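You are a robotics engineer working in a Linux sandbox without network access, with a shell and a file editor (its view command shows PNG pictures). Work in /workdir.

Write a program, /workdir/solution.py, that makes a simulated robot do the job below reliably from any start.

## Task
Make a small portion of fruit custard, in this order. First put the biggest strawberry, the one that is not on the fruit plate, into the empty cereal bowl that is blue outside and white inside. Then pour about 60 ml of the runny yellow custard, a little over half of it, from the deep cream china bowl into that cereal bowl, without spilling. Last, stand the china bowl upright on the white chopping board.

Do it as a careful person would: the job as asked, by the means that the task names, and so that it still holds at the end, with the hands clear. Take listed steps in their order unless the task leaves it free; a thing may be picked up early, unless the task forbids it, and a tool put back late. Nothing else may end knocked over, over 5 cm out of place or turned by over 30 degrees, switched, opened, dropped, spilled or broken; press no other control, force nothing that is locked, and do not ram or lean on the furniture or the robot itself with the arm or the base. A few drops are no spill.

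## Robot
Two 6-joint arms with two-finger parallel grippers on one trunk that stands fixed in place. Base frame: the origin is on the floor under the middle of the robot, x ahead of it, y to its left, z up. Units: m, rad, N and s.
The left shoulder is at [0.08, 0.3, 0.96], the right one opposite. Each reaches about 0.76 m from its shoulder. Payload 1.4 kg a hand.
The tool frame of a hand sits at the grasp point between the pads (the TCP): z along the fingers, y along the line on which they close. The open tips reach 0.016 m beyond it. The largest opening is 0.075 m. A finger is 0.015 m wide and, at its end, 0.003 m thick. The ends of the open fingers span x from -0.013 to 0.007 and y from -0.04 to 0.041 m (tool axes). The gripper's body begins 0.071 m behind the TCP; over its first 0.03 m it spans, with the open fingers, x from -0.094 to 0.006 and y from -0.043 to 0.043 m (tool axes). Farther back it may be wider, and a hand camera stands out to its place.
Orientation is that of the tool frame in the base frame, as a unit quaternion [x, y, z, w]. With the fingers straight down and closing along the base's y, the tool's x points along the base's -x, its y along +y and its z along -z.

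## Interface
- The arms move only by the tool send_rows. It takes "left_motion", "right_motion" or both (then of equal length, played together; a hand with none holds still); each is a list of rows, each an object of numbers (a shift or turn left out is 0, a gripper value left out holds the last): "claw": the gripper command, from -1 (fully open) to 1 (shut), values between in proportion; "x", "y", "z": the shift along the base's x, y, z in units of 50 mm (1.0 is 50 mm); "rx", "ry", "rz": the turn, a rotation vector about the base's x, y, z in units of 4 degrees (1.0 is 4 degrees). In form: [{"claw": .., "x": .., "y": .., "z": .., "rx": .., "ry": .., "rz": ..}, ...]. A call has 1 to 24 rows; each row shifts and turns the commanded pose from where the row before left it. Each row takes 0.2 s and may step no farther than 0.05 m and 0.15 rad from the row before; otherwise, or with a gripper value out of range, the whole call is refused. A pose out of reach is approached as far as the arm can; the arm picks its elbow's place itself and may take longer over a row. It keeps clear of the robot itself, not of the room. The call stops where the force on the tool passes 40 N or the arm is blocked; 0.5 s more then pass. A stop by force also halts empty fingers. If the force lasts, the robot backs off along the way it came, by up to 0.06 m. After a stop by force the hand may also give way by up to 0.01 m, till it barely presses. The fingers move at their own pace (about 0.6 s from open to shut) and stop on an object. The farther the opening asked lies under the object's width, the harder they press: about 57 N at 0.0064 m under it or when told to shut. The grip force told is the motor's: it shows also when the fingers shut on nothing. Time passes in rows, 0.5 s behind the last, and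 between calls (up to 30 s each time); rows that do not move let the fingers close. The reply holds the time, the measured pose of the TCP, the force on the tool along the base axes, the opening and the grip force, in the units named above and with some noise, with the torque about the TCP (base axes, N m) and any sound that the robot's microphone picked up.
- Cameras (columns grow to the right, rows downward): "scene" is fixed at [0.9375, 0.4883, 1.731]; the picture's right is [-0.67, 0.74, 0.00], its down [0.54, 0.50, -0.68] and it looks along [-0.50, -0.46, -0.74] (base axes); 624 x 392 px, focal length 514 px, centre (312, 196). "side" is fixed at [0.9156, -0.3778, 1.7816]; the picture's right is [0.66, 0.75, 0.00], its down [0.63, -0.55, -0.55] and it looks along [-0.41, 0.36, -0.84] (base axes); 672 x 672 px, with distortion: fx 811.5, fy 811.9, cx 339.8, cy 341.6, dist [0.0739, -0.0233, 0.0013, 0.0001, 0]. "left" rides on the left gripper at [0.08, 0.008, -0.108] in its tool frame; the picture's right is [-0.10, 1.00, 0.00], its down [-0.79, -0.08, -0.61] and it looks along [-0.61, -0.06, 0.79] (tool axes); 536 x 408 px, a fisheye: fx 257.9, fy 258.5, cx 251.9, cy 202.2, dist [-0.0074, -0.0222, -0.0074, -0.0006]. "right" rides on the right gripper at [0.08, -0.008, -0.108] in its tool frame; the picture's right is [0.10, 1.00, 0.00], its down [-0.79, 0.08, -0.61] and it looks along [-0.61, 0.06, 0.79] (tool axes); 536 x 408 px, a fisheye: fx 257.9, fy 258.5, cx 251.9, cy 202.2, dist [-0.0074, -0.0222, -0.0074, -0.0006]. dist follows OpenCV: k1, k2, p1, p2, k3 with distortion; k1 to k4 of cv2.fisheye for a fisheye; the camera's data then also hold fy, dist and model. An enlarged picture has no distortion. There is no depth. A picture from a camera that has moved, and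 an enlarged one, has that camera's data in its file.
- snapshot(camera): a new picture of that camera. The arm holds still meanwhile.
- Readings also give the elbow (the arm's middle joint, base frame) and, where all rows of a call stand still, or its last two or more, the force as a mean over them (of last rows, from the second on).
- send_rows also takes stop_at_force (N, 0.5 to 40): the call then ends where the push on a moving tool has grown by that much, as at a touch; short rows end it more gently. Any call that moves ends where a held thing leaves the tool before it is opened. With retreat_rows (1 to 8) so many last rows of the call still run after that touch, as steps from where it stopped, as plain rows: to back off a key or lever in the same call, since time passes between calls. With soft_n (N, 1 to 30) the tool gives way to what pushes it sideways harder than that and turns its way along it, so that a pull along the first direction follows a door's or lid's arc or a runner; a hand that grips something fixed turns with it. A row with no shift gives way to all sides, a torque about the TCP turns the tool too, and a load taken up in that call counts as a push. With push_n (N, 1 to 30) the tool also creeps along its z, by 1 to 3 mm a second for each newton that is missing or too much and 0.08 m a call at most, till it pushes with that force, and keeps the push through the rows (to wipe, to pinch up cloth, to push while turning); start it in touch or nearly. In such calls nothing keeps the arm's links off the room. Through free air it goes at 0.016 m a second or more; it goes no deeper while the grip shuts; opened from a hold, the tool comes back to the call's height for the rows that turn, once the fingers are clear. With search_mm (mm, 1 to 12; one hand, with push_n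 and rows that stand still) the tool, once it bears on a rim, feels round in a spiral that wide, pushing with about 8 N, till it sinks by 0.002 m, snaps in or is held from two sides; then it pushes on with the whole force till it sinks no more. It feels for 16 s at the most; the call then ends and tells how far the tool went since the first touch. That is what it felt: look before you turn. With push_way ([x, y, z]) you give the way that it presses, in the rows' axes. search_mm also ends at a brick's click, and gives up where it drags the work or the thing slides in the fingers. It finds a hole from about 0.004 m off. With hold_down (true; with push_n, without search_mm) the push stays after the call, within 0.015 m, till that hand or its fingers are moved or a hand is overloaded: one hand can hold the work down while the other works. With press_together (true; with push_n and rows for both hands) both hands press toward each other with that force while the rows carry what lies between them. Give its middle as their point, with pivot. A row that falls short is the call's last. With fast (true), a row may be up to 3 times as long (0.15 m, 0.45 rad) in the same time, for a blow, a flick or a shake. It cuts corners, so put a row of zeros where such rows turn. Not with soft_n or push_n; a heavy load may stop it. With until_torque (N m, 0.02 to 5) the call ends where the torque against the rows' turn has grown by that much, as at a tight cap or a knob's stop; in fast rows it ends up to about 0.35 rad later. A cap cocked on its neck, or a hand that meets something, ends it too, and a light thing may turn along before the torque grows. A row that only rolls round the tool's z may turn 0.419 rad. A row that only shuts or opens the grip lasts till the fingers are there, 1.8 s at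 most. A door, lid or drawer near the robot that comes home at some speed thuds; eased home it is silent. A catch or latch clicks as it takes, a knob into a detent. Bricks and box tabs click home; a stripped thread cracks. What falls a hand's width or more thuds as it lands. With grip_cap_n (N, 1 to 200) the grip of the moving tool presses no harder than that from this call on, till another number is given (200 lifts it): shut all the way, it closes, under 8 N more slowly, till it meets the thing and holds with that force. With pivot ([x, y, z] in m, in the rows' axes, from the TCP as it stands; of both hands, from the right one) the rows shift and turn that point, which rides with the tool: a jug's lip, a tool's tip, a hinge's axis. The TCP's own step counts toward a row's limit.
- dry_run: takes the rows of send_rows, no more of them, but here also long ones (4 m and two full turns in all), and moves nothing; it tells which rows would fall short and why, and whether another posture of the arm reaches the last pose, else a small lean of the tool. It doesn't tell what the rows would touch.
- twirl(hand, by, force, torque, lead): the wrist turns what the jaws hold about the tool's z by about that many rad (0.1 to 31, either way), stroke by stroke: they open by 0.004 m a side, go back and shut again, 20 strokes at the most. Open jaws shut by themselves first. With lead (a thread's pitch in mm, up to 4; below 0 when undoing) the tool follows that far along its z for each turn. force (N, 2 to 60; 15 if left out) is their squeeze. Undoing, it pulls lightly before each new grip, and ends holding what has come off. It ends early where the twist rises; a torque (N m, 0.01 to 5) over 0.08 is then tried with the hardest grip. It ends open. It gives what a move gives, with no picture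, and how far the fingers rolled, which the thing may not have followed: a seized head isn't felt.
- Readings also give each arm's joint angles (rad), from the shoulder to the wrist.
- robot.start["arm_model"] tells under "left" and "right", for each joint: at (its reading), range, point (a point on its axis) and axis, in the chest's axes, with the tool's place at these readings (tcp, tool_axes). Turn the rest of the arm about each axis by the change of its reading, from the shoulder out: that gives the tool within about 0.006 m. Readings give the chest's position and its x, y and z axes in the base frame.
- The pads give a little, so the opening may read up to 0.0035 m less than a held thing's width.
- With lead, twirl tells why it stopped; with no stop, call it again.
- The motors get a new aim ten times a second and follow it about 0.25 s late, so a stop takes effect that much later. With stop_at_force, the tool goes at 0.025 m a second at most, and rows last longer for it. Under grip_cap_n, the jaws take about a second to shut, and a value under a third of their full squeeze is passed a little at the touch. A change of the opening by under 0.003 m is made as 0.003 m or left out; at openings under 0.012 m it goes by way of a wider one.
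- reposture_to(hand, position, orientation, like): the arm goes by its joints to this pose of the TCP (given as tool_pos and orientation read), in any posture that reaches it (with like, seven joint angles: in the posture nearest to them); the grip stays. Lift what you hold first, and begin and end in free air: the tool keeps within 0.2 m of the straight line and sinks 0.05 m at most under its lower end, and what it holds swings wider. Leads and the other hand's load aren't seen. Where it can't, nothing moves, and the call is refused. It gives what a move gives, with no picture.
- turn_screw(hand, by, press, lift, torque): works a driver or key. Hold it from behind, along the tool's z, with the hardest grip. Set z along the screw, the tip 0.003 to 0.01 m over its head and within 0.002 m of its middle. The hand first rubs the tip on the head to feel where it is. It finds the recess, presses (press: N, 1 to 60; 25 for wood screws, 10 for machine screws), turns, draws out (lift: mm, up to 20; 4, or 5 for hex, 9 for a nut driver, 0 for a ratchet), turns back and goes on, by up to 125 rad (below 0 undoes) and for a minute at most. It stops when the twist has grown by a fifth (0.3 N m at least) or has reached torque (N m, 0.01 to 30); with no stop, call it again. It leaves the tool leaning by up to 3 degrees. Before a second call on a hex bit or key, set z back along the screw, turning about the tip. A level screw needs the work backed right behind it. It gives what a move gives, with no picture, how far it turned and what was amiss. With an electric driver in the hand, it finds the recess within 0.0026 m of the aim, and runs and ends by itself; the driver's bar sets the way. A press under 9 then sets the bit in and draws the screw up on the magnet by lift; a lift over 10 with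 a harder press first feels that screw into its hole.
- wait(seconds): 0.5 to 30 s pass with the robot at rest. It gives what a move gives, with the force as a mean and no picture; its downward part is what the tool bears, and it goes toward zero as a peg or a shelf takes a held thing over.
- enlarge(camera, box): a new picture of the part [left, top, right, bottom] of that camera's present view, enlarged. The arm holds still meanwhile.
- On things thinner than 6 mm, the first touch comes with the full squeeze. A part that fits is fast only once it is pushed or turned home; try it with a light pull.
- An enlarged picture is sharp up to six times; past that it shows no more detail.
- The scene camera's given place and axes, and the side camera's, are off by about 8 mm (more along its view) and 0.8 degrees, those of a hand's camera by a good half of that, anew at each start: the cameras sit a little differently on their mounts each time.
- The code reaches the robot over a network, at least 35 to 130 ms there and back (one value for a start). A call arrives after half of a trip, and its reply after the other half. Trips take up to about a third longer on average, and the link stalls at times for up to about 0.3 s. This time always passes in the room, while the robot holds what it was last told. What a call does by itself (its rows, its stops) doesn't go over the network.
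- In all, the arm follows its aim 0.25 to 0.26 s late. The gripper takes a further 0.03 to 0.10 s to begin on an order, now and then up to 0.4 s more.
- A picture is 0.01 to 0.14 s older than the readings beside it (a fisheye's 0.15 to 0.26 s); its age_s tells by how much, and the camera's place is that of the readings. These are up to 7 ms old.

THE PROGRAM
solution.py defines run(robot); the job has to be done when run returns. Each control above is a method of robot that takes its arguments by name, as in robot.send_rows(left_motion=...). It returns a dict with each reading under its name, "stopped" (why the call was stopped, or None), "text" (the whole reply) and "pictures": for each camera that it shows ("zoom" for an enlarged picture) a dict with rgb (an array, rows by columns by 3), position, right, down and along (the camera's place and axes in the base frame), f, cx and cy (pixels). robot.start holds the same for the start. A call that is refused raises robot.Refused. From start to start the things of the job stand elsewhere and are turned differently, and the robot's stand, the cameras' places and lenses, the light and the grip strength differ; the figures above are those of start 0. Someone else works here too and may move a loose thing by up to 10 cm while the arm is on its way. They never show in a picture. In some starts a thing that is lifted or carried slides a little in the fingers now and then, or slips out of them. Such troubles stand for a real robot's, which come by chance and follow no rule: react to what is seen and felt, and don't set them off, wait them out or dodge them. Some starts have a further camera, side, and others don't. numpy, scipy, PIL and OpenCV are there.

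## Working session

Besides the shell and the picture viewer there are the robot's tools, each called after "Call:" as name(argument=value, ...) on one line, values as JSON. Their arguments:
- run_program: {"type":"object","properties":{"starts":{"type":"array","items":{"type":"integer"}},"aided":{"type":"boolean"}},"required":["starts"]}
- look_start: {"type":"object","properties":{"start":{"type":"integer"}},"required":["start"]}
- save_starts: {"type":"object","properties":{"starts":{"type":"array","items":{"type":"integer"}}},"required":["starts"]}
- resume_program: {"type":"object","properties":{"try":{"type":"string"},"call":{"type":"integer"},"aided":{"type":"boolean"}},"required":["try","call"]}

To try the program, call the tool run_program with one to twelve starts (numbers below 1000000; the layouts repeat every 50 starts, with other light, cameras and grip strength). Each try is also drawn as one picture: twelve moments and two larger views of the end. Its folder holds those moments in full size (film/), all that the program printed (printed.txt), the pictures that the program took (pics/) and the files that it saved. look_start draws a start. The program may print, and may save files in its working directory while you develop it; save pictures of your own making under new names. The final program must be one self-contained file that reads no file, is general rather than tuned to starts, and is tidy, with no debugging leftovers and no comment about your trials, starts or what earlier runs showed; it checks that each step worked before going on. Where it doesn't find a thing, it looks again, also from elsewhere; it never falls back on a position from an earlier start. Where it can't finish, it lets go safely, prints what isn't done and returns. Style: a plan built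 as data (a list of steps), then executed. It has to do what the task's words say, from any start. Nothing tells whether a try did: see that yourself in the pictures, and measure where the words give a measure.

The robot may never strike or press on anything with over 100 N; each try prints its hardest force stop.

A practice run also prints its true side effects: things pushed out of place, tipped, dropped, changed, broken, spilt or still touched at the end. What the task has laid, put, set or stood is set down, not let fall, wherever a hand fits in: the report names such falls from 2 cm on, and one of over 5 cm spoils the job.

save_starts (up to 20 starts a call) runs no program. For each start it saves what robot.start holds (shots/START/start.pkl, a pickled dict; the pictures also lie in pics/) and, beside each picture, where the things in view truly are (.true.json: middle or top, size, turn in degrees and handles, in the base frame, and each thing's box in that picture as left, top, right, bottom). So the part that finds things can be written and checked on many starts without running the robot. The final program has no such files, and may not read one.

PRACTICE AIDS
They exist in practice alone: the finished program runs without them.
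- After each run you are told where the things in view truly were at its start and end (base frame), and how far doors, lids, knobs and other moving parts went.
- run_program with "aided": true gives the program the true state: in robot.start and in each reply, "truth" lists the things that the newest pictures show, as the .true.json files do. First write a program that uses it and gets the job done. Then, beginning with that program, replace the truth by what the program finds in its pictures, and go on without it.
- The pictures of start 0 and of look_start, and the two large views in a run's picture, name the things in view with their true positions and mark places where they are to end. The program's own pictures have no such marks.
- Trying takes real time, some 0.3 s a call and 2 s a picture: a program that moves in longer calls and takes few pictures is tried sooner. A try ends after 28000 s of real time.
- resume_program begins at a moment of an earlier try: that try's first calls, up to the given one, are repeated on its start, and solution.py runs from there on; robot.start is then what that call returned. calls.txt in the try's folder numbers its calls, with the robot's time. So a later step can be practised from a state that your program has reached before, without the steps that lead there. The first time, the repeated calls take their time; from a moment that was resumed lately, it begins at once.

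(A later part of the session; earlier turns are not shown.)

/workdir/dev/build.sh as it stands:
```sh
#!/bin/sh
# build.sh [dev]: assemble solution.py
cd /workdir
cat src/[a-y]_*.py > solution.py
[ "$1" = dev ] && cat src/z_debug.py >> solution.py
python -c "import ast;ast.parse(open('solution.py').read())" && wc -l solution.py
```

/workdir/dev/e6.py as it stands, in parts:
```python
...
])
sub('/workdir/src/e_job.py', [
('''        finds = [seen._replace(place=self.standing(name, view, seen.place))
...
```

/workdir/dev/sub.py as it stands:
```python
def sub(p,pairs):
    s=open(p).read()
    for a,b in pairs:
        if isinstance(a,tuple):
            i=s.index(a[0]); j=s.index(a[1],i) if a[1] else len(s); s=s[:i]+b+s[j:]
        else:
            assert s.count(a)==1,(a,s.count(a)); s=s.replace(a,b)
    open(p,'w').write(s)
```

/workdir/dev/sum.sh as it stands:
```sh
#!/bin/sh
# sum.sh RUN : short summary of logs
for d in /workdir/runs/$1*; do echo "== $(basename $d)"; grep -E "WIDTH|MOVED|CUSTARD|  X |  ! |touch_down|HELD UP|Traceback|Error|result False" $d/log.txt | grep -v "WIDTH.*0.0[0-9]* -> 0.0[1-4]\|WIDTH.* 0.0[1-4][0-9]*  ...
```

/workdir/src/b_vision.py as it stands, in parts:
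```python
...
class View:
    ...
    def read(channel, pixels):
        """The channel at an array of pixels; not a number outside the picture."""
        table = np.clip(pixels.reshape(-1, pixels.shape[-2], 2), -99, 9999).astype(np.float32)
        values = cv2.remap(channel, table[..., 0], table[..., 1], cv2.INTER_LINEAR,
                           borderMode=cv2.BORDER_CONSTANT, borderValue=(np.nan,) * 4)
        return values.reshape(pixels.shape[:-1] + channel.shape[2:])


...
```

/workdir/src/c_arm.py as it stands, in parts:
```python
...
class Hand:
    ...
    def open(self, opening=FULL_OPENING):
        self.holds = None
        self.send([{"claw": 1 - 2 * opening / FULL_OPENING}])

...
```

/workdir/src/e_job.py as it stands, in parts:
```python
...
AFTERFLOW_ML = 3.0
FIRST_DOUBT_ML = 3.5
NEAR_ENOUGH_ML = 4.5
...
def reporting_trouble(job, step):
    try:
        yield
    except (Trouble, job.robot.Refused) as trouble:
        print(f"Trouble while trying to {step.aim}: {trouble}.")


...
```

```bash
cd /workdir && python - <<'E'
import sys; sys.path.insert(0,'dev')
from sub import sub
sub('src/e_job.py',[("except (Trouble, job.robot.Refused) as trouble:","except (Trouble, ValueError, job.robot.Refused) as trouble:")])
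E
sh dev/build.sh dev
awk 'length>120{print FILENAME": "FNR": "length}' src/[a-y]_*.py
```

```text
1591 solution.py
```

Call:
run_program(starts=[4129,5012,5113,5214,5316,5417,5518,5619], aided=true)

```text
start 4129: the program ran to its end; ended at 272 s after 192 calls; force stops 0; side effects: none; picture: runs/029_start4129/film.png
truly, at the start (base frame, m): big strawberry middle [0.395, -0.104, 0.918], turned -110.0 degrees; cereal bowl middle [0.516, -0.039, 0.934], turned -89.0 degrees; deep china bowl middle [0.419, -0.219, 0.926], turned 116.0 degrees; chopping board top [0.455, 0.225, 0.912], turned -105.0 degrees; chopping board middle [0.455, 0.225, 0.906], turned -105.0 degrees; top counter drawer middle [0.582, -0.2, 0.771], slid to 0.0 (shut 0.0, open 0.475); kitchen scale tare button middle [0.658, 0.339, 0.919], slid to -0.0 (shut 0.0, open 0.002); spoon middle [0.632, -0.265, 0.909], turned 85.0 degrees; baking cupboard door middle [0.384, 0.413, 0.506], turned to 0.0 degrees (shut 0.0, open 108.0); whisk middle [0.675, -0.53, 0.927], turned 86.0 degrees; second counter drawer middle [0.582, -0.2, 0.629], slid to 0.0 (shut 0.0, open 0.475); kitchen scale middle [0.74, 0.4, 0.909], turned -86.0 degrees
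truly, at the end (base frame, m): big strawberry middle [0.532, -0.026, 0.926], turned -174.0 degrees; cereal bowl middle [0.516, -0.039, 0.934], turned -89.0 degrees; deep china bowl middle [0.454, 0.171, 0.938], turned 153.0 degrees; chopping board top [0.455, 0.225, 0.912], turned -105.0 degrees; chopping board middle [0.455, 0.225, 0.906], turned -105.0 degrees; spoon middle [0.632, -0.265, 0.909], turned 85.0 degrees
truly, parts that move: top counter drawer slides from 0 (shut) to 475 (open) mm: 0 at the start, 0 to 0 on the way, 0 at the end; kitchen scale tare button slides from 0 (shut) to 2 (open) mm: -0 at the start, -0 to -0 on the way, -0 at the end; baking cupboard door turns from 0 (shut) to 108 (open) degrees: 0 at the start, 0 to 0 on the way, 0 at the end; second counter drawer slides from 0 (shut) to 475 (open) mm: 0 at the start, 0 to 0 on the way, 0 at the end
Done, with about 57 ml of custard poured.

start 5012: the program ran to its end; ended at 202 s after 152 calls; force stops 0; side effects: none; picture: runs/029_start5012/film.png
truly, at the start (base frame, m): big strawberry middle [0.426, -0.169, 0.918], turned -56.0 degrees; cereal bowl middle [0.598, -0.112, 0.934], turned -65.0 degrees; deep china bowl middle [0.538, -0.414, 0.926], turned 11.0 degrees; chopping board top [0.501, 0.251, 0.912], turned -90.0 degrees; chopping board middle [0.501, 0.251, 0.906], turned -90.0 degrees; top counter drawer middle [0.632, -0.3, 0.771], slid to 0.0 (shut 0.0, open 0.475); spoon middle [0.682, -0.365, 0.909], turned 85.0 degrees; baking cupboard door middle [0.434, 0.313, 0.506], turned to 0.0 degrees (shut 0.0, open 108.0); kitchen scale tare button middle [0.708, 0.239, 0.919], slid to -0.0 (shut 0.0, open 0.002); second counter drawer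 middle [0.632, -0.3, 0.629], slid to 0.0 (shut 0.0, open 0.475)
truly, at the end (base frame, m): big strawberry middle [0.618, -0.106, 0.926], turned -44.0 degrees; cereal bowl middle [0.598, -0.112, 0.934], turned -65.0 degrees; deep china bowl middle [0.514, 0.194, 0.938], turned 62.0 degrees; chopping board top [0.501, 0.251, 0.912], turned -90.0 degrees; chopping board middle [0.501, 0.251, 0.906], turned -90.0 degrees; spoon middle [0.682, -0.365, 0.909], turned 85.0 degrees; top counter drawer middle [0.632, -0.3, 0.771], slid to 0.0 (shut 0.0, open 0.475); kitchen scale tare button middle [0.708, 0.239, 0.919], slid to -0.0 (shut 0.0, open 0.002)
truly, parts that move: top counter drawer slides from 0 (shut) to 475 (open) mm: 0 at the start, 0 to 0 on the way, 0 at the end; baking cupboard door turns from 0 (shut) to 108 (open) degrees: 0 at the start, 0 to 0 on the way, 0 at the end; kitchen scale tare button slides from 0 (shut) to 2 (open) mm: -0 at the start, -0 to -0 on the way, -0 at the end; second counter drawer slides from 0 (shut) to 475 (open) mm: 0 at the start, 0 to 0 on the way, 0 at the end
Done, with about 57 ml of custard poured.

start 5113: the program ran to its end; ended at 189 s after 153 calls; force stops 0; side effects: none; picture: runs/029_start5113/film.png
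truly, at the start (base frame, m): big strawberry middle [0.534, -0.033, 0.918], turned -53.0 degrees; cereal bowl middle [0.673, -0.085, 0.934], turned 179.0 degrees; deep china bowl middle [0.587, -0.309, 0.926], turned 177.0 degrees; chopping board top [0.562, 0.242, 0.912], turned 97.0 degrees; chopping board middle [0.562, 0.242, 0.906], turned 97.0 degrees; top counter drawer middle [0.682, -0.3, 0.771], slid to 0.0 (shut 0.0, open 0.475); spoon middle [0.732, -0.365, 0.909], turned 85.0 degrees; kitchen scale tare button middle [0.758, 0.239, 0.919], slid to -0.0 (shut 0.0, open 0.002); second counter drawer middle [0.682, -0.3, 0.629], slid to 0.0 (shut 0.0, open 0.475); baking cupboard door middle [0.484, 0.313, 0.506], turned to 0.0 degrees (shut 0.0, open 108.0); glass sugar bowl middle [0.82, -0.238, 0.926], turned -90.0 degrees; kitchen scale middle [0.84, 0.3, 0.909], turned -86.0 degrees
truly, at the end (base frame, m): big strawberry middle [0.684, -0.076, 0.927], turned -78.0 degrees; cereal bowl middle [0.673, -0.085, 0.934], turned 179.0 degrees; deep china bowl middle [0.557, 0.169, 0.938], turned -143.0 degrees; chopping board top [0.562, 0.242, 0.912], turned 97.0 degrees; chopping board middle [0.562, 0.242, 0.906], turned 97.0 degrees; spoon middle [0.732, -0.365, 0.909], turned 85.0 degrees; kitchen scale tare button middle [0.758, 0.239, 0.919], slid to -0.0 (shut 0.0, open 0.002); top counter drawer middle [0.682, -0.3, 0.771], slid to 0.0 (shut 0.0, open 0.475)
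truly, parts that move: top counter drawer slides from 0 (shut) to 475 (open) mm: 0 at the start, 0 to 0 on the way, 0 at the end; kitchen scale tare button slides from 0 (shut) to 2 (open) mm: -0 at the start, -0 to -0 on the way, -0 at the end; second counter drawer slides from 0 (shut) to 475 (open) mm: 0 at the start, 0 to 0 on the way, 0 at the end; baking cupboard door turns from 0 (shut) to 108 (open) degrees: 0 at the start, 0 to 0 on the way, 0 at the end
Done, with about 60 ml of custard poured.

start 5214: the program ran to its end; ended at 220 s after 178 calls; force stops 0; side effects: none; picture: runs/029_start5214/film.png
truly, at the start (base frame, m): big strawberry middle [0.467, -0.027, 0.918], turned 27.0 degrees; cereal bowl middle [0.605, -0.088, 0.934], turned -3.0 degrees; deep china bowl middle [0.544, -0.352, 0.926], turned -26.0 degrees; chopping board top [0.527, 0.185, 0.912], turned -103.0 degrees; chopping board middle [0.527, 0.185, 0.906], turned -103.0 degrees; top counter drawer middle [0.632, -0.25, 0.771], slid to 0.0 (shut 0.0, open 0.475); spoon middle [0.682, -0.315, 0.909], turned 85.0 degrees; kitchen scale tare button middle [0.708, 0.289, 0.919], slid to -0.0 (shut 0.0, open 0.002); baking cupboard door middle [0.434, 0.363, 0.506], turned to 0.0 degrees (shut 0.0, open 108.0); second counter drawer middle [0.632, -0.25, 0.629], slid to 0.0 (shut 0.0, open 0.475)
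truly, at the end (base frame, m): big strawberry middle [0.625, -0.079, 0.927], turned 13.0 degrees; cereal bowl middle [0.605, -0.088, 0.934], turned -3.0 degrees; deep china bowl middle [0.544, 0.123, 0.938], turned 7.0 degrees; chopping board top [0.527, 0.185, 0.912], turned -103.0 degrees; chopping board middle [0.527, 0.185, 0.906], turned -103.0 degrees; spoon middle [0.682, -0.315, 0.909], turned 85.0 degrees; top counter drawer middle [0.632, -0.25, 0.771], slid to 0.0 (shut 0.0, open 0.475)
truly, parts that move: top counter drawer slides from 0 (shut) to 475 (open) mm: 0 at the start, 0 to 0 on the way, 0 at the end; kitchen scale tare button slides from 0 (shut) to 2 (open) mm: -0 at the start, -0 to -0 on the way, -0 at the end; baking cupboard door turns from 0 (shut) to 108 (open) degrees: 0 at the start, 0 to 0 on the way, 0 at the end; second counter drawer slides from 0 (shut) to 475 (open) mm: 0 at the start, 0 to 0 on the way, 0 at the end
Done, with about 56 ml of custard poured.

start 5316: the program ran to its end; ended at 202 s after 152 calls; force stops 0; side effects: none; picture: runs/029_start5316/film.png
truly, at the start (base frame, m): big strawberry middle [0.415, -0.019, 0.918], turned -65.0 degrees; cereal bowl middle [0.62, -0.051, 0.934], turned 88.0 degrees; deep china bowl middle [0.455, -0.283, 0.926], turned 52.0 degrees; chopping board top [0.497, 0.269, 0.912], turned -74.0 degrees; chopping board middle [0.497, 0.269, 0.906], turned -74.0 degrees; top counter drawer middle [0.632, -0.25, 0.771], slid to 0.0 (shut 0.0, open 0.475); spoon middle [0.682, -0.315, 0.909], turned 85.0 degrees; kitchen scale tare button middle [0.708, 0.289, 0.919], slid to -0.0 (shut 0.0, open 0.002); baking cupboard door middle [0.434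, 0.363, 0.506], turned to 0.0 degrees (shut 0.0, open 108.0); second counter drawer middle [0.632, -0.25, 0.629], slid to 0.0 (shut 0.0, open 0.475)
truly, at the end (base frame, m): big strawberry middle [0.597, -0.035, 0.923], turned -95.0 degrees; cereal bowl middle [0.62, -0.051, 0.934], turned 88.0 degrees; deep china bowl middle [0.498, 0.208, 0.938], turned 99.0 degrees; chopping board top [0.497, 0.269, 0.912], turned -74.0 degrees; chopping board middle [0.497, 0.269, 0.906], turned -74.0 degrees; spoon middle [0.682, -0.315, 0.909], turned 85.0 degrees; kitchen scale tare button middle [0.708, 0.289, 0.919], slid to -0.0 (shut 0.0, open 0.002); top counter drawer middle [0.632, -0.25, 0.771], slid to 0.0 (shut 0.0, open 0.475)
truly, parts that move: top counter drawer slides from 0 (shut) to 475 (open) mm: 0 at the start, 0 to 0 on the way, 0 at the end; kitchen scale tare button slides from 0 (shut) to 2 (open) mm: -0 at the start, -0 to -0 on the way, -0 at the end; baking cupboard door turns from 0 (shut) to 108 (open) degrees: 0 at the start, 0 to 0 on the way, 0 at the end; second counter drawer slides from 0 (shut) to 475 (open) mm: 0 at the start, 0 to 0 on the way, 0 at the end
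Done, with about 61 ml of custard poured.

start 5417: the program ran to its end; ended at 158 s after 123 calls; force stops 0; side effects: none; picture: runs/029_start5417/film.png
truly, at the start (base frame, m): big strawberry middle [0.461, -0.164, 0.918], turned -38.0 degrees; cereal bowl middle [0.611, -0.072, 0.934], turned 169.0 degrees; deep china bowl middle [0.578, -0.342, 0.926], turned -4.0 degrees; chopping board top [0.506, 0.129, 0.912], turned 180.0 degrees; chopping board middle [0.506, 0.129, 0.906], turned 180.0 degrees; top counter drawer middle [0.632, -0.25, 0.771], slid to 0.0 (shut 0.0, open 0.475); spoon middle [0.682, -0.315, 0.909], turned 85.0 degrees; kitchen scale tare button middle [0.708, 0.289, 0.919], slid to -0.0 (shut 0.0, open 0.002); baking cupboard door middle [0.434, 0.363, 0.506], turned to 0.0 degrees (shut 0.0, open 108.0); second counter drawer middle [0.632, -0.25, 0.629], slid to 0.0 (shut 0.0, open 0.475)
truly, at the end (base frame, m): big strawberry middle [0.632, -0.062, 0.926], turned -34.0 degrees; cereal bowl middle [0.611, -0.072, 0.934], turned 169.0 degrees; deep china bowl middle [0.582, 0.112, 0.938], turned 38.0 degrees; chopping board top [0.506, 0.129, 0.912], turned 180.0 degrees; chopping board middle [0.506, 0.129, 0.906], turned 180.0 degrees; spoon middle [0.682, -0.315, 0.909], turned 85.0 degrees; top counter drawer middle [0.632, -0.25, 0.771], slid to 0.0 (shut 0.0, open 0.475)
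truly, parts that move: top counter drawer slides from 0 (shut) to 475 (open) mm: 0 at the start, 0 to 0 on the way, 0 at the end; kitchen scale tare button slides from 0 (shut) to 2 (open) mm: -0 at the start, -0 to -0 on the way, -0 at the end; baking cupboard door turns from 0 (shut) to 108 (open) degrees: 0 at the start, 0 to 0 on the way, 0 at the end; second counter drawer slides from 0 (shut) to 475 (open) mm: 0 at the start, 0 to 0 on the way, 0 at the end
Done, with about 67 ml of custard poured.

start 5518: the program ran to its end; ended at 189 s after 154 calls; force stops 0; side effects: none; picture: runs/029_start5518/film.png
truly, at the start (base frame, m): big strawberry middle [0.476, 0.074, 0.918], turned 84.0 degrees; cereal bowl middle [0.603, 0.003, 0.934], turned 100.0 degrees; deep china bowl middle [0.552, -0.269, 0.926], turned -26.0 degrees; chopping board top [0.569, 0.289, 0.912], turned 83.0 degrees; chopping board middle [0.569, 0.289, 0.906], turned 83.0 degrees; top counter drawer middle [0.682, -0.2, 0.771], slid to 0.0 (shut 0.0, open 0.475); spoon middle [0.732, -0.265, 0.909], turned 85.0 degrees; kitchen scale tare button middle [0.758, 0.339, 0.919], slid to -0.0 (shut 0.0, open 0.002); second counter drawer middle [0.682, -0.2, 0.629], slid to 0.0 (shut 0.0, open 0.475); baking cupboard door middle [0.484, 0.413, 0.506], turned to 0.0 degrees (shut 0.0, open 108.0)
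truly, at the end (base frame, m): big strawberry middle [0.606, 0.006, 0.92], turned 176.0 degrees; cereal bowl middle [0.603, 0.003, 0.934], turned 100.0 degrees; deep china bowl middle [0.513, 0.211, 0.938], turned 20.0 degrees; chopping board top [0.569, 0.289, 0.912], turned 83.0 degrees; chopping board middle [0.569, 0.289, 0.906], turned 83.0 degrees; spoon middle [0.732, -0.265, 0.909], turned 85.0 degrees; kitchen scale tare button middle [0.758, 0.339, 0.919], slid to -0.0 (shut 0.0, open 0.002); top counter drawer middle [0.682, -0.2, 0.771], slid to 0.0 (shut 0.0, open 0.475)
truly, parts that move: top counter drawer slides from 0 (shut) to 475 (open) mm: 0 at the start, 0 to 0 on the way, 0 at the end; kitchen scale tare button slides from 0 (shut) to 2 (open) mm: -0 at the start, -0 to -0 on the way, -0 at the end; second counter drawer slides from 0 (shut) to 475 (open) mm: 0 at the start, 0 to 0 on the way, 0 at the end; baking cupboard door turns from 0 (shut) to 108 (open) degrees: 0 at the start, 0 to 0 on the way, 0 at the end
Done, with about 58 ml of custard poured.

start 5619: the program ran to its end; ended at 294 s after 241 calls; force stops 0; side effects: none; picture: runs/029_start5619/film.png
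truly, at the start (base frame, m): big strawberry middle [0.449, -0.061, 0.918], turned -171.0 degrees; cereal bowl middle [0.669, -0.08, 0.934], turned 84.0 degrees; deep china bowl middle [0.529, -0.371, 0.926], turned 52.0 degrees; chopping board top [0.554, 0.222, 0.912], turned -87.0 degrees; chopping board middle [0.554, 0.222, 0.906], turned -87.0 degrees; top counter drawer middle [0.632, -0.3, 0.771], slid to 0.0 (shut 0.0, open 0.475); spoon middle [0.682, -0.365, 0.909], turned 85.0 degrees; baking cupboard door middle [0.434, 0.313, 0.506], turned to 0.0 degrees (shut 0.0, open 108.0); kitchen scale tare button middle [0.708, 0.239, 0.919], slid to -0.0 (shut 0.0, open 0.002); second counter drawer middle [0.632, -0.3, 0.629], slid to 0.0 (shut 0.0, open 0.475)
truly, at the end (base frame, m): big strawberry middle [0.691, -0.076, 0.926], turned 164.0 degrees; cereal bowl middle [0.669, -0.08, 0.934], turned 84.0 degrees; deep china bowl middle [0.553, 0.161, 0.938], turned 100.0 degrees; chopping board top [0.554, 0.222, 0.912], turned -87.0 degrees; chopping board middle [0.554, 0.222, 0.906], turned -87.0 degrees; spoon middle [0.682, -0.365, 0.909], turned 85.0 degrees; top counter drawer middle [0.632, -0.3, 0.771], slid to 0.0 (shut 0.0, open 0.475)
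truly, parts that move: top counter drawer slides from 0 (shut) to 475 (open) mm: 0 at the start, 0 to 0 on the way, 0 at the end; baking cupboard door turns from 0 (shut) to 108 (open) degrees: 0 at the start, 0 to 0 on the way, 0 at the end; kitchen scale tare button slides from 0 (shut) to 2 (open) mm: -0 at the start, -0 to -0 on the way, -0 at the end; second counter drawer slides from 0 (shut) to 475 (open) mm: 0 at the start, 0 to 0 on the way, 0 at the end
Trouble while trying to pour 60 ml of custard into the cereal bowl: the china bowl has slid too far in the fingers.
Done, with about 57 ml of custard poured.
```

```bash
cd /workdir; sh dev/sum.sh 029 150; grep -E "hold read|CUSTARD|aim |tip " runs/029_start5417/log.txt | cut -c1-220
```

```text
== 029_start4129
 77.8 MOVED big straw [-4.0 1.0 0.0] call 37 send_rows hand [0.3919, -0.1168, 0.914]
 93.0 MOVED big straw [4.0 4.0 -5.0] call 47 send_rows hand [0.5297, -0.0387, 0.9232]
 125.2 MOVED china [-5.0 0.0 0.0] call 69 send_rows hand [0.4045, -0.267, 0.9235]
 141.2 gauge CUSTARD 110.3 POURED 0.0
 155.2 WIDTH call 96 send_rows 0.0072 -> 0.0068 [0.5675, -0.1229, 1.0447]
 168.3 gauge CUSTARD 70.2 POURED 40.1
 198.5 gauge CUSTARD 65.0 POURED 45.3
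 231.8 gauge CUSTARD 53.4 POURED 56.9
 245.7 WIDTH call 172 send_rows 0.0068 -> 0.0065 [0.4757, 0.1077, 0.9546]
 255.0 touch_down z-h 18 16 14 9 5 0 -3 -3 -4 -4 TRUE china [453.0 169.0 939.0] tilt 4
== 029_start5012
 35.3 MOVED big straw [7.0 3.0 -5.0] call 25 send_rows hand [0.6062, -0.1102, 0.9405]
 73.5 MOVED china [-4.0 1.0 0.0] call 52 send_rows hand [0.5023, -0.453, 0.944]
 94.9 gauge CUSTARD 107.9 POURED 0.0
 128.5 gauge CUSTARD 54.4 POURED 53.6
 162.1 gauge CUSTARD 51.1 POURED 56.8
 174.9 WIDTH call 133 send_rows 0.0067 -> 0.0064 [0.4854, 0.1079, 1.0364]
 187.1 touch_down z-h 16 15 10 6 2 2 2 2 TRUE china [512.0 194.0 939.0] tilt 4
== 029_start5113
 21.0 MOVED big straw [3.0 -4.0 0.0] call 17 send_rows hand [0.5342, -0.0474, 0.9081]
 35.2 MOVED big straw [-13.0 3.0 -14.0] call 28 send_rows hand [0.7025, -0.0839, 0.9274]
 88.9 gauge CUSTARD 105.1 POURED 0.0
 120.2 gauge CUSTARD 50.8 POURED 54.3
 143.1 WIDTH call 115 send_rows 0.007 -> 0.0067 [0.6896, -0.188, 1.0313]
 151.8 gauge CUSTARD 44.7 POURED 60.4
 175.0 touch_down z-h 18 19 10 4 1 -0 -0 -1 TRUE china [556.0 169.0 939.0] tilt 3
== 029_start5214
 34.2 MOVED big straw [1.0 0.0 -6.0] call 23 send_rows hand [0.6189, -0.0838, 0.9421]
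 69.9 MOVED china [-4.0 2.0 1.0] call 49 send_rows hand [0.5171, -0.3916, 0.9373]
 72.8 MOVED china [-5.0 0.0 -1.0] call 51 send_rows hand [0.5118, -0.3901, 0.9387]
 84.4 WIDTH call 58 send_rows 0.0069 -> 0.0065 [0.634, -0.1925, 1.0338]
 93.6 gauge CUSTARD 104.8 POURED 0.0
 126.9 gauge CUSTARD 49.9 POURED 54.9
 131.5 WIDTH call 101 send_rows 0.0065 -> 0.0059 [0.6416, -0.1871, 1.0328]
 148.4 gauge CUSTARD 49.6 POURED 55.1
 171.9 WIDTH call 137 send_rows 0.0059 -> 0.0055 [0.6358, -0.1877, 1.0486]
 183.3 gauge CUSTARD 48.8 POURED 55.9
 205.8 touch_down z-h 16 10 4 -1 -2 -2 -2 TRUE china [543.0 123.0 939.0] tilt 3
== 029_start5316
 37.1 MOVED big straw [-55.0 4.0 -18.0] call 27 send_rows hand [0.6465, -0.0432, 0.9408]
 74.4 MOVED china [-4.0 0.0 -1.0] call 53 send_rows hand [0.4379, -0.3277, 0.9312]
 96.1 gauge CUSTARD 106.3 POURED 0.0
 130.1 gauge CUSTARD 51.0 POURED 55.3
 164.0 gauge CUSTARD 45.5 POURED 60.8
 188.1 touch_down z-h 17 9 4 1 1 1 1 TRUE china [497.0 206.0 938.0] tilt 2
== 029_start5417
 34.0 MOVED big straw [6.0 1.0 -4.0] call 25 send_rows hand [0.6202, -0.0574, 0.9515]
 71.1 MOVED china [-5.0 1.0 -1.0] call 52 send_rows hand [0.5436, -0.3838, 0.9533]
 73.8 MOVED china [2.0 -2.0 4.0] call 54 send_rows hand [0.5449, -0.3853, 0.9586]
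 91.2 gauge CUSTARD 101.9 POURED 0.0
 123.0 gauge CUSTARD 34.8 POURED 67.2
 133.5 WIDTH call 105 send_rows 0.0069 -> 0.0062 [0.5438, 0.0442, 1.0464]
 143.9 touch_down z-h 16 16 9 3 3 2 2 TRUE china [580.0 112.0 939.0] tilt 4
== 029_start5518
 31.5 MOVED big straw [-25.0 -14.0 -20.0] call 23 send_rows hand [0.6253, 0.0112, 0.9415]
 67.2 MOVED china [-2.0 3.0 2.0] call 50 send_rows hand [0.533, -0.3108, 0.9273]
 69.9 MOVED china [-6.0 -1.0 0.0] call 52 send_rows hand [0.5262, -0.311, 0.9286]
 89.9 gauge CUSTARD 109.0 POURED 0.0
 122.8 gauge CUSTARD 60.2 POURED 48.8
 155.8 gauge CUSTARD 51.5 POURED 57.5
 175.6 touch_down z-h 15 10 1 -0 -1 -0 TRUE china [513.0 211.0 938.0] tilt 1
== 029_start5619
 35.2 MOVED big straw [-1.0 -2.0 -9.0] call 25 send_rows hand [0.6913, -0.0766, 0.9388]
 74.1 MOVED china [-6.0 2.0 -1.0] call 53 send_rows hand [0.4976, -0.409, 0.9384]
 88.0 WIDTH call 62 send_rows 0.007 -> 0.0058 [0.6789, -0.1955, 1.0209]
 97.2 WIDTH call 74 wait 0.0058 -> 0.0055 [0.6536, -0.1939, 1.0321]
 97.2 gauge CUSTARD 107.5 POURED 0.0
 106.7 gauge CUSTARD 108.1 POURED -0.6
 111.3 WIDTH call 90 send_rows 0.0055 -> 0.0052 [0.6747, -0.1841, 1.0237]
 123.9 gauge CUSTARD 109.9 POURED -2.4
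 128.9 WIDTH call 105 send_rows 0.0052 -> 0.0049 [0.5124, -0.4085, 1.045]
 141.3 MOVED china [4.0 -1.0 1.0] call 116 send_rows hand [0.5084, -0.4089, 0.9411]
 142.1 touch_down z-h 18 14 12 10 7 1 -2 -3 -3 -3 TRUE china [539.0 -372.0 928.0] tilt 6
 166.8 MOVED china [-4.0 1.0 0.0] call 137 send_rows hand [0.5092, -0.4113, 0.9383]
 189.1 gauge CUSTARD 106.5 POURED 0.9
 222.4 gauge CUSTARD 54.1 POURED 53.3
 255.5 gauge CUSTARD 50.0 POURED 57.4
 279.7 touch_down z-h 21 21 11 6 -0 -2 -2 -2 TRUE china [552.0 161.0 938.0] tilt 2
  86.5   aim (calls 57-68) grip [5.7 49.3 3.9] [-0.785  0.251 -0.566] target [619.7 -68.7 968.0] yaw 63 lip 45 lean [-0.1  3.4 -0.6] TRUE cereal bowl [611.0 -72.0 934.0] tilt 0
  91.2   gauge (calls 69-72) CUSTARD 101.9 POURED 0.0
  95.6   tip (calls 73-75) to 20.0 read 20.1 TRUE china [663.0 -122.0 1003.0] tilt 22
 103.5   tip (calls 76-80) to 39.3 read 39.7 TRUE china [663.0 -119.0 1021.0] tilt 42
 106.4    hold read 40.1 want 39.3 w 0.0069  TRUE china [665.0 -121.0 1025.0] tilt 43
 107.7    hold read 40.1 want 39.3 w 0.0069  TRUE china [665.0 -121.0 1025.0] tilt 43
 108.9    hold read 40.1 want 39.3 w 0.0069  TRUE china [665.0 -121.0 1025.0] tilt 43
 110.5   tip (calls 85-85) to 27.3 read 28.5 TRUE china [658.0 -117.0 1023.0] tilt 31
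 116.7   tip (calls 87-89) to 0.0 read 1.6 TRUE china [640.0 -125.0 1017.0] tilt 3
 118.2   aim (calls 90-95) grip [5.6 49.3 3.8] [-0.791  0.246 -0.561] target [618.7 -68.7 968.0] yaw 63 lip 45 lean [-0.1  3.4 -0.6] TRUE cereal bowl [611.0 -72.0 934.0] tilt 0
 123.0   gauge (calls 96-99) CUSTARD 34.8 POURED 67.2
```

View /workdir/runs/029_start5417/film.png

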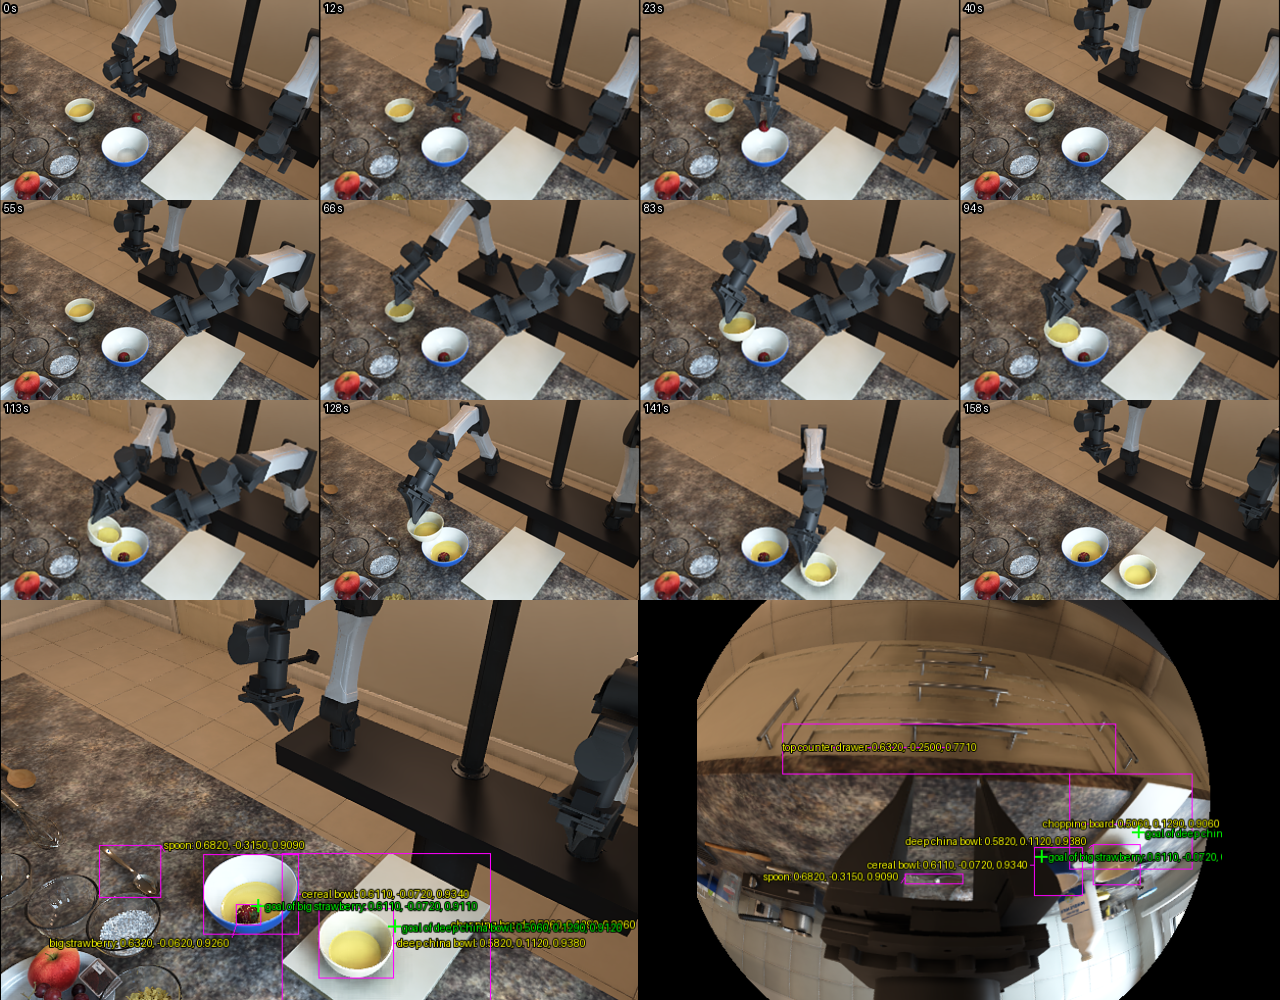

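```bash
cd /workdir && cat > dev/t62.py <<'E'
import glob,re,numpy as np
F=[];L=[]
for d in sorted(glob.glob('/workdir/runs/02[2-9]_*')+glob.glob('/workdir/runs/03*')):
    try: lines=open(d+'/log.txt').read().split('\n')
    except: continue
    seq=[];hold=None;out=[]
    for l in lines:
        m=re.search(r'hold read ([\d.]+) want ([\d.]+).*tilt (\d+)',l)
        if m: hold=tuple(map(float,m.groups()))
        m=re.search(r'CUSTARD ([\d.]+) POURED ([-\d.]+)',l)
        if m:
            c,p=map(float,m.groups()); out.append((c,p,hold)); hold=None
    if not out: continue
    s=' '.join('%.0f'%p+('(%.1f/%.1f/%d)'%h if h else '') for c,p,h in out[1:])
    first=next((p for c,p,h in out[1:] if h),None)
    if first is not None: F.append(first)
    L.append(out[-1][1])
    print(d.split('/')[-1],'fill %.0f'%out[0][0],s)
F=np.array(F);L=np.array(L);print(np.sort(F).round(0),F.mean(),F.std());print(np.sort(L).round(0))
E
python dev/t62.py
```

```text
022_start123 fill 105 59(39.7/38.6/40)
022_start325 fill 108 52(38.4/37.4/38) 52
022_start427 fill 109 52(38.2/37.2/37) 58(40.0/39.7/39)
022_start528 fill 104 60(39.5/38.8/41)
022_start629 fill 111 45(37.8/36.8/36) 59(41.9/41.3/40)
022_start730 fill 105 62(39.4/38.4/41)
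022_start831 fill 115 30 39(36.3/35.5/34) 40 43(36.1/35.5/34) 62(41.0/40.1/39)
025_start1034 fill 107 26 56(38.8/38.0/40)
025_start1135 fill 109 50(38.2/37.2/37) 58(40.7/40.1/39)
025_start1236 fill 112 44(37.7/36.5/36) 62(42.3/41.4/40)
025_start1337 fill 103 61(39.5/38.9/41)
025_start224 fill 105 60(39.5/38.4/40)
025_start325 fill 112 36 34 51(37.0/36.4/37) 57(39.4/38.8/38)
025_start831 fill 108 51(38.5/37.7/38) 59(40.8/40.3/40)
025_start933 fill 110 50(37.9/37.1/37) 50 54(37.7/37.1/37) 58(38.8/38.5/39)
026_start1135 fill 108 50(38.2/37.4/37) 57(40.3/40.1/39)
026_start1438 fill 110 54(38.0/37.1/38) 59(39.7/39.0/40)
026_start1539 fill 108 51(38.0/37.5/38) 60(40.3/39.8/40)
026_start1600 fill 104 62(39.4/38.7/41)
026_start1701 fill 109 -2 52(38.7/37.3/38) 57(40.4/40.1/40)
026_start1802 fill 109 56(38.0/37.3/39)
026_start1903 fill 107 51(38.7/37.8/39) 53(38.3/37.8/39) 60(40.0/39.4/40)
026_start2004 fill 109 50(38.3/37.2/37) 59(41.1/40.4/40)
027_start2106 fill 109 49(38.2/37.3/37) 60(40.8/40.4/40)
027_start2226 fill 110 50(37.9/37.0/37) 57(40.0/39.7/40)
027_start2311 fill 111 49(37.2/36.6/36) 61(40.2/39.5/40)
027_start2409 fill 105 60(39.2/38.3/40)
027_start2505 fill 111 50(37.5/36.8/37) 62(40.3/39.6/40)
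027_start2607 fill 108 51(38.7/37.6/38) 60(41.1/40.4/40)
027_start2708 fill 110 52(38.1/37.0/38) 53(37.5/37.0/38) 58(39.3/38.6/39)
027_start2825 fill 108 55(38.0/37.6/39) 59(39.1/38.6/40)
028_start3009 fill 107 35 58(38.1/37.8/39)
028_start3111 fill 110 48(37.9/37.1/37) 48 53(38.1/37.1/37) 57(40.0/39.2/40)
028_start3224 fill 106 4 -1 56(38.8/38.0/39)
028_start4006 fill 106 50(38.5/38.0/38) 55(38.8/38.0/39) 60(40.3/39.4/40)
028_start4237 fill 103 64(40.2/39.1/41)
029_start4129 fill 110 40 45(37.2/36.9/36) 57(41.0/40.5/39)
029_start5012 fill 108 54(38.3/37.6/39) 57(39.7/39.3/40)
029_start5113 fill 105 54(38.8/38.4/39) 60(40.1/39.6/40)
029_start5214 fill 105 55(39.0/38.5/39) 55 56(38.7/38.5/39)
029_start5316 fill 106 55(38.7/38.1/39) 61(39.6/39.2/40)
029_start5417 fill 102 67(40.1/39.3/43)
029_start5518 fill 109 49(38.2/37.3/37) 58(41.0/40.5/40)
029_start5619 fill 108 -1 -2 1 53(38.8/37.7/38) 57(40.7/39.9/40)
[39. 44. 45. 45. 48. 49. 49. 49. 50. 50. 50. 50. 50. 50. 50. 51. 51. 51.
 51. 51. 52. 52. 52. 52. 53. 54. 54. 54. 55. 55. 55. 56. 56. 56. 58. 59.
 60. 60. 60. 61. 62. 62. 64. 67.] 53.22727272727273 5.530960940525601
[52. 56. 56. 56. 56. 57. 57. 57. 57. 57. 57. 57. 57. 58. 58. 58. 58. 58.
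 58. 59. 59. 59. 59. 59. 59. 60. 60. 60. 60. 60. 60. 60. 60. 60. 61. 61.
 61. 62. 62. 62. 62. 62. 64. 67.]
```

```bash
cd /workdir && sed -i 's/^FIRST_DOUBT_ML = 3.5/FIRST_DOUBT_ML = 7.5/' src/e_job.py && sh dev/build.sh dev
```

```text
1591 solution.py
```

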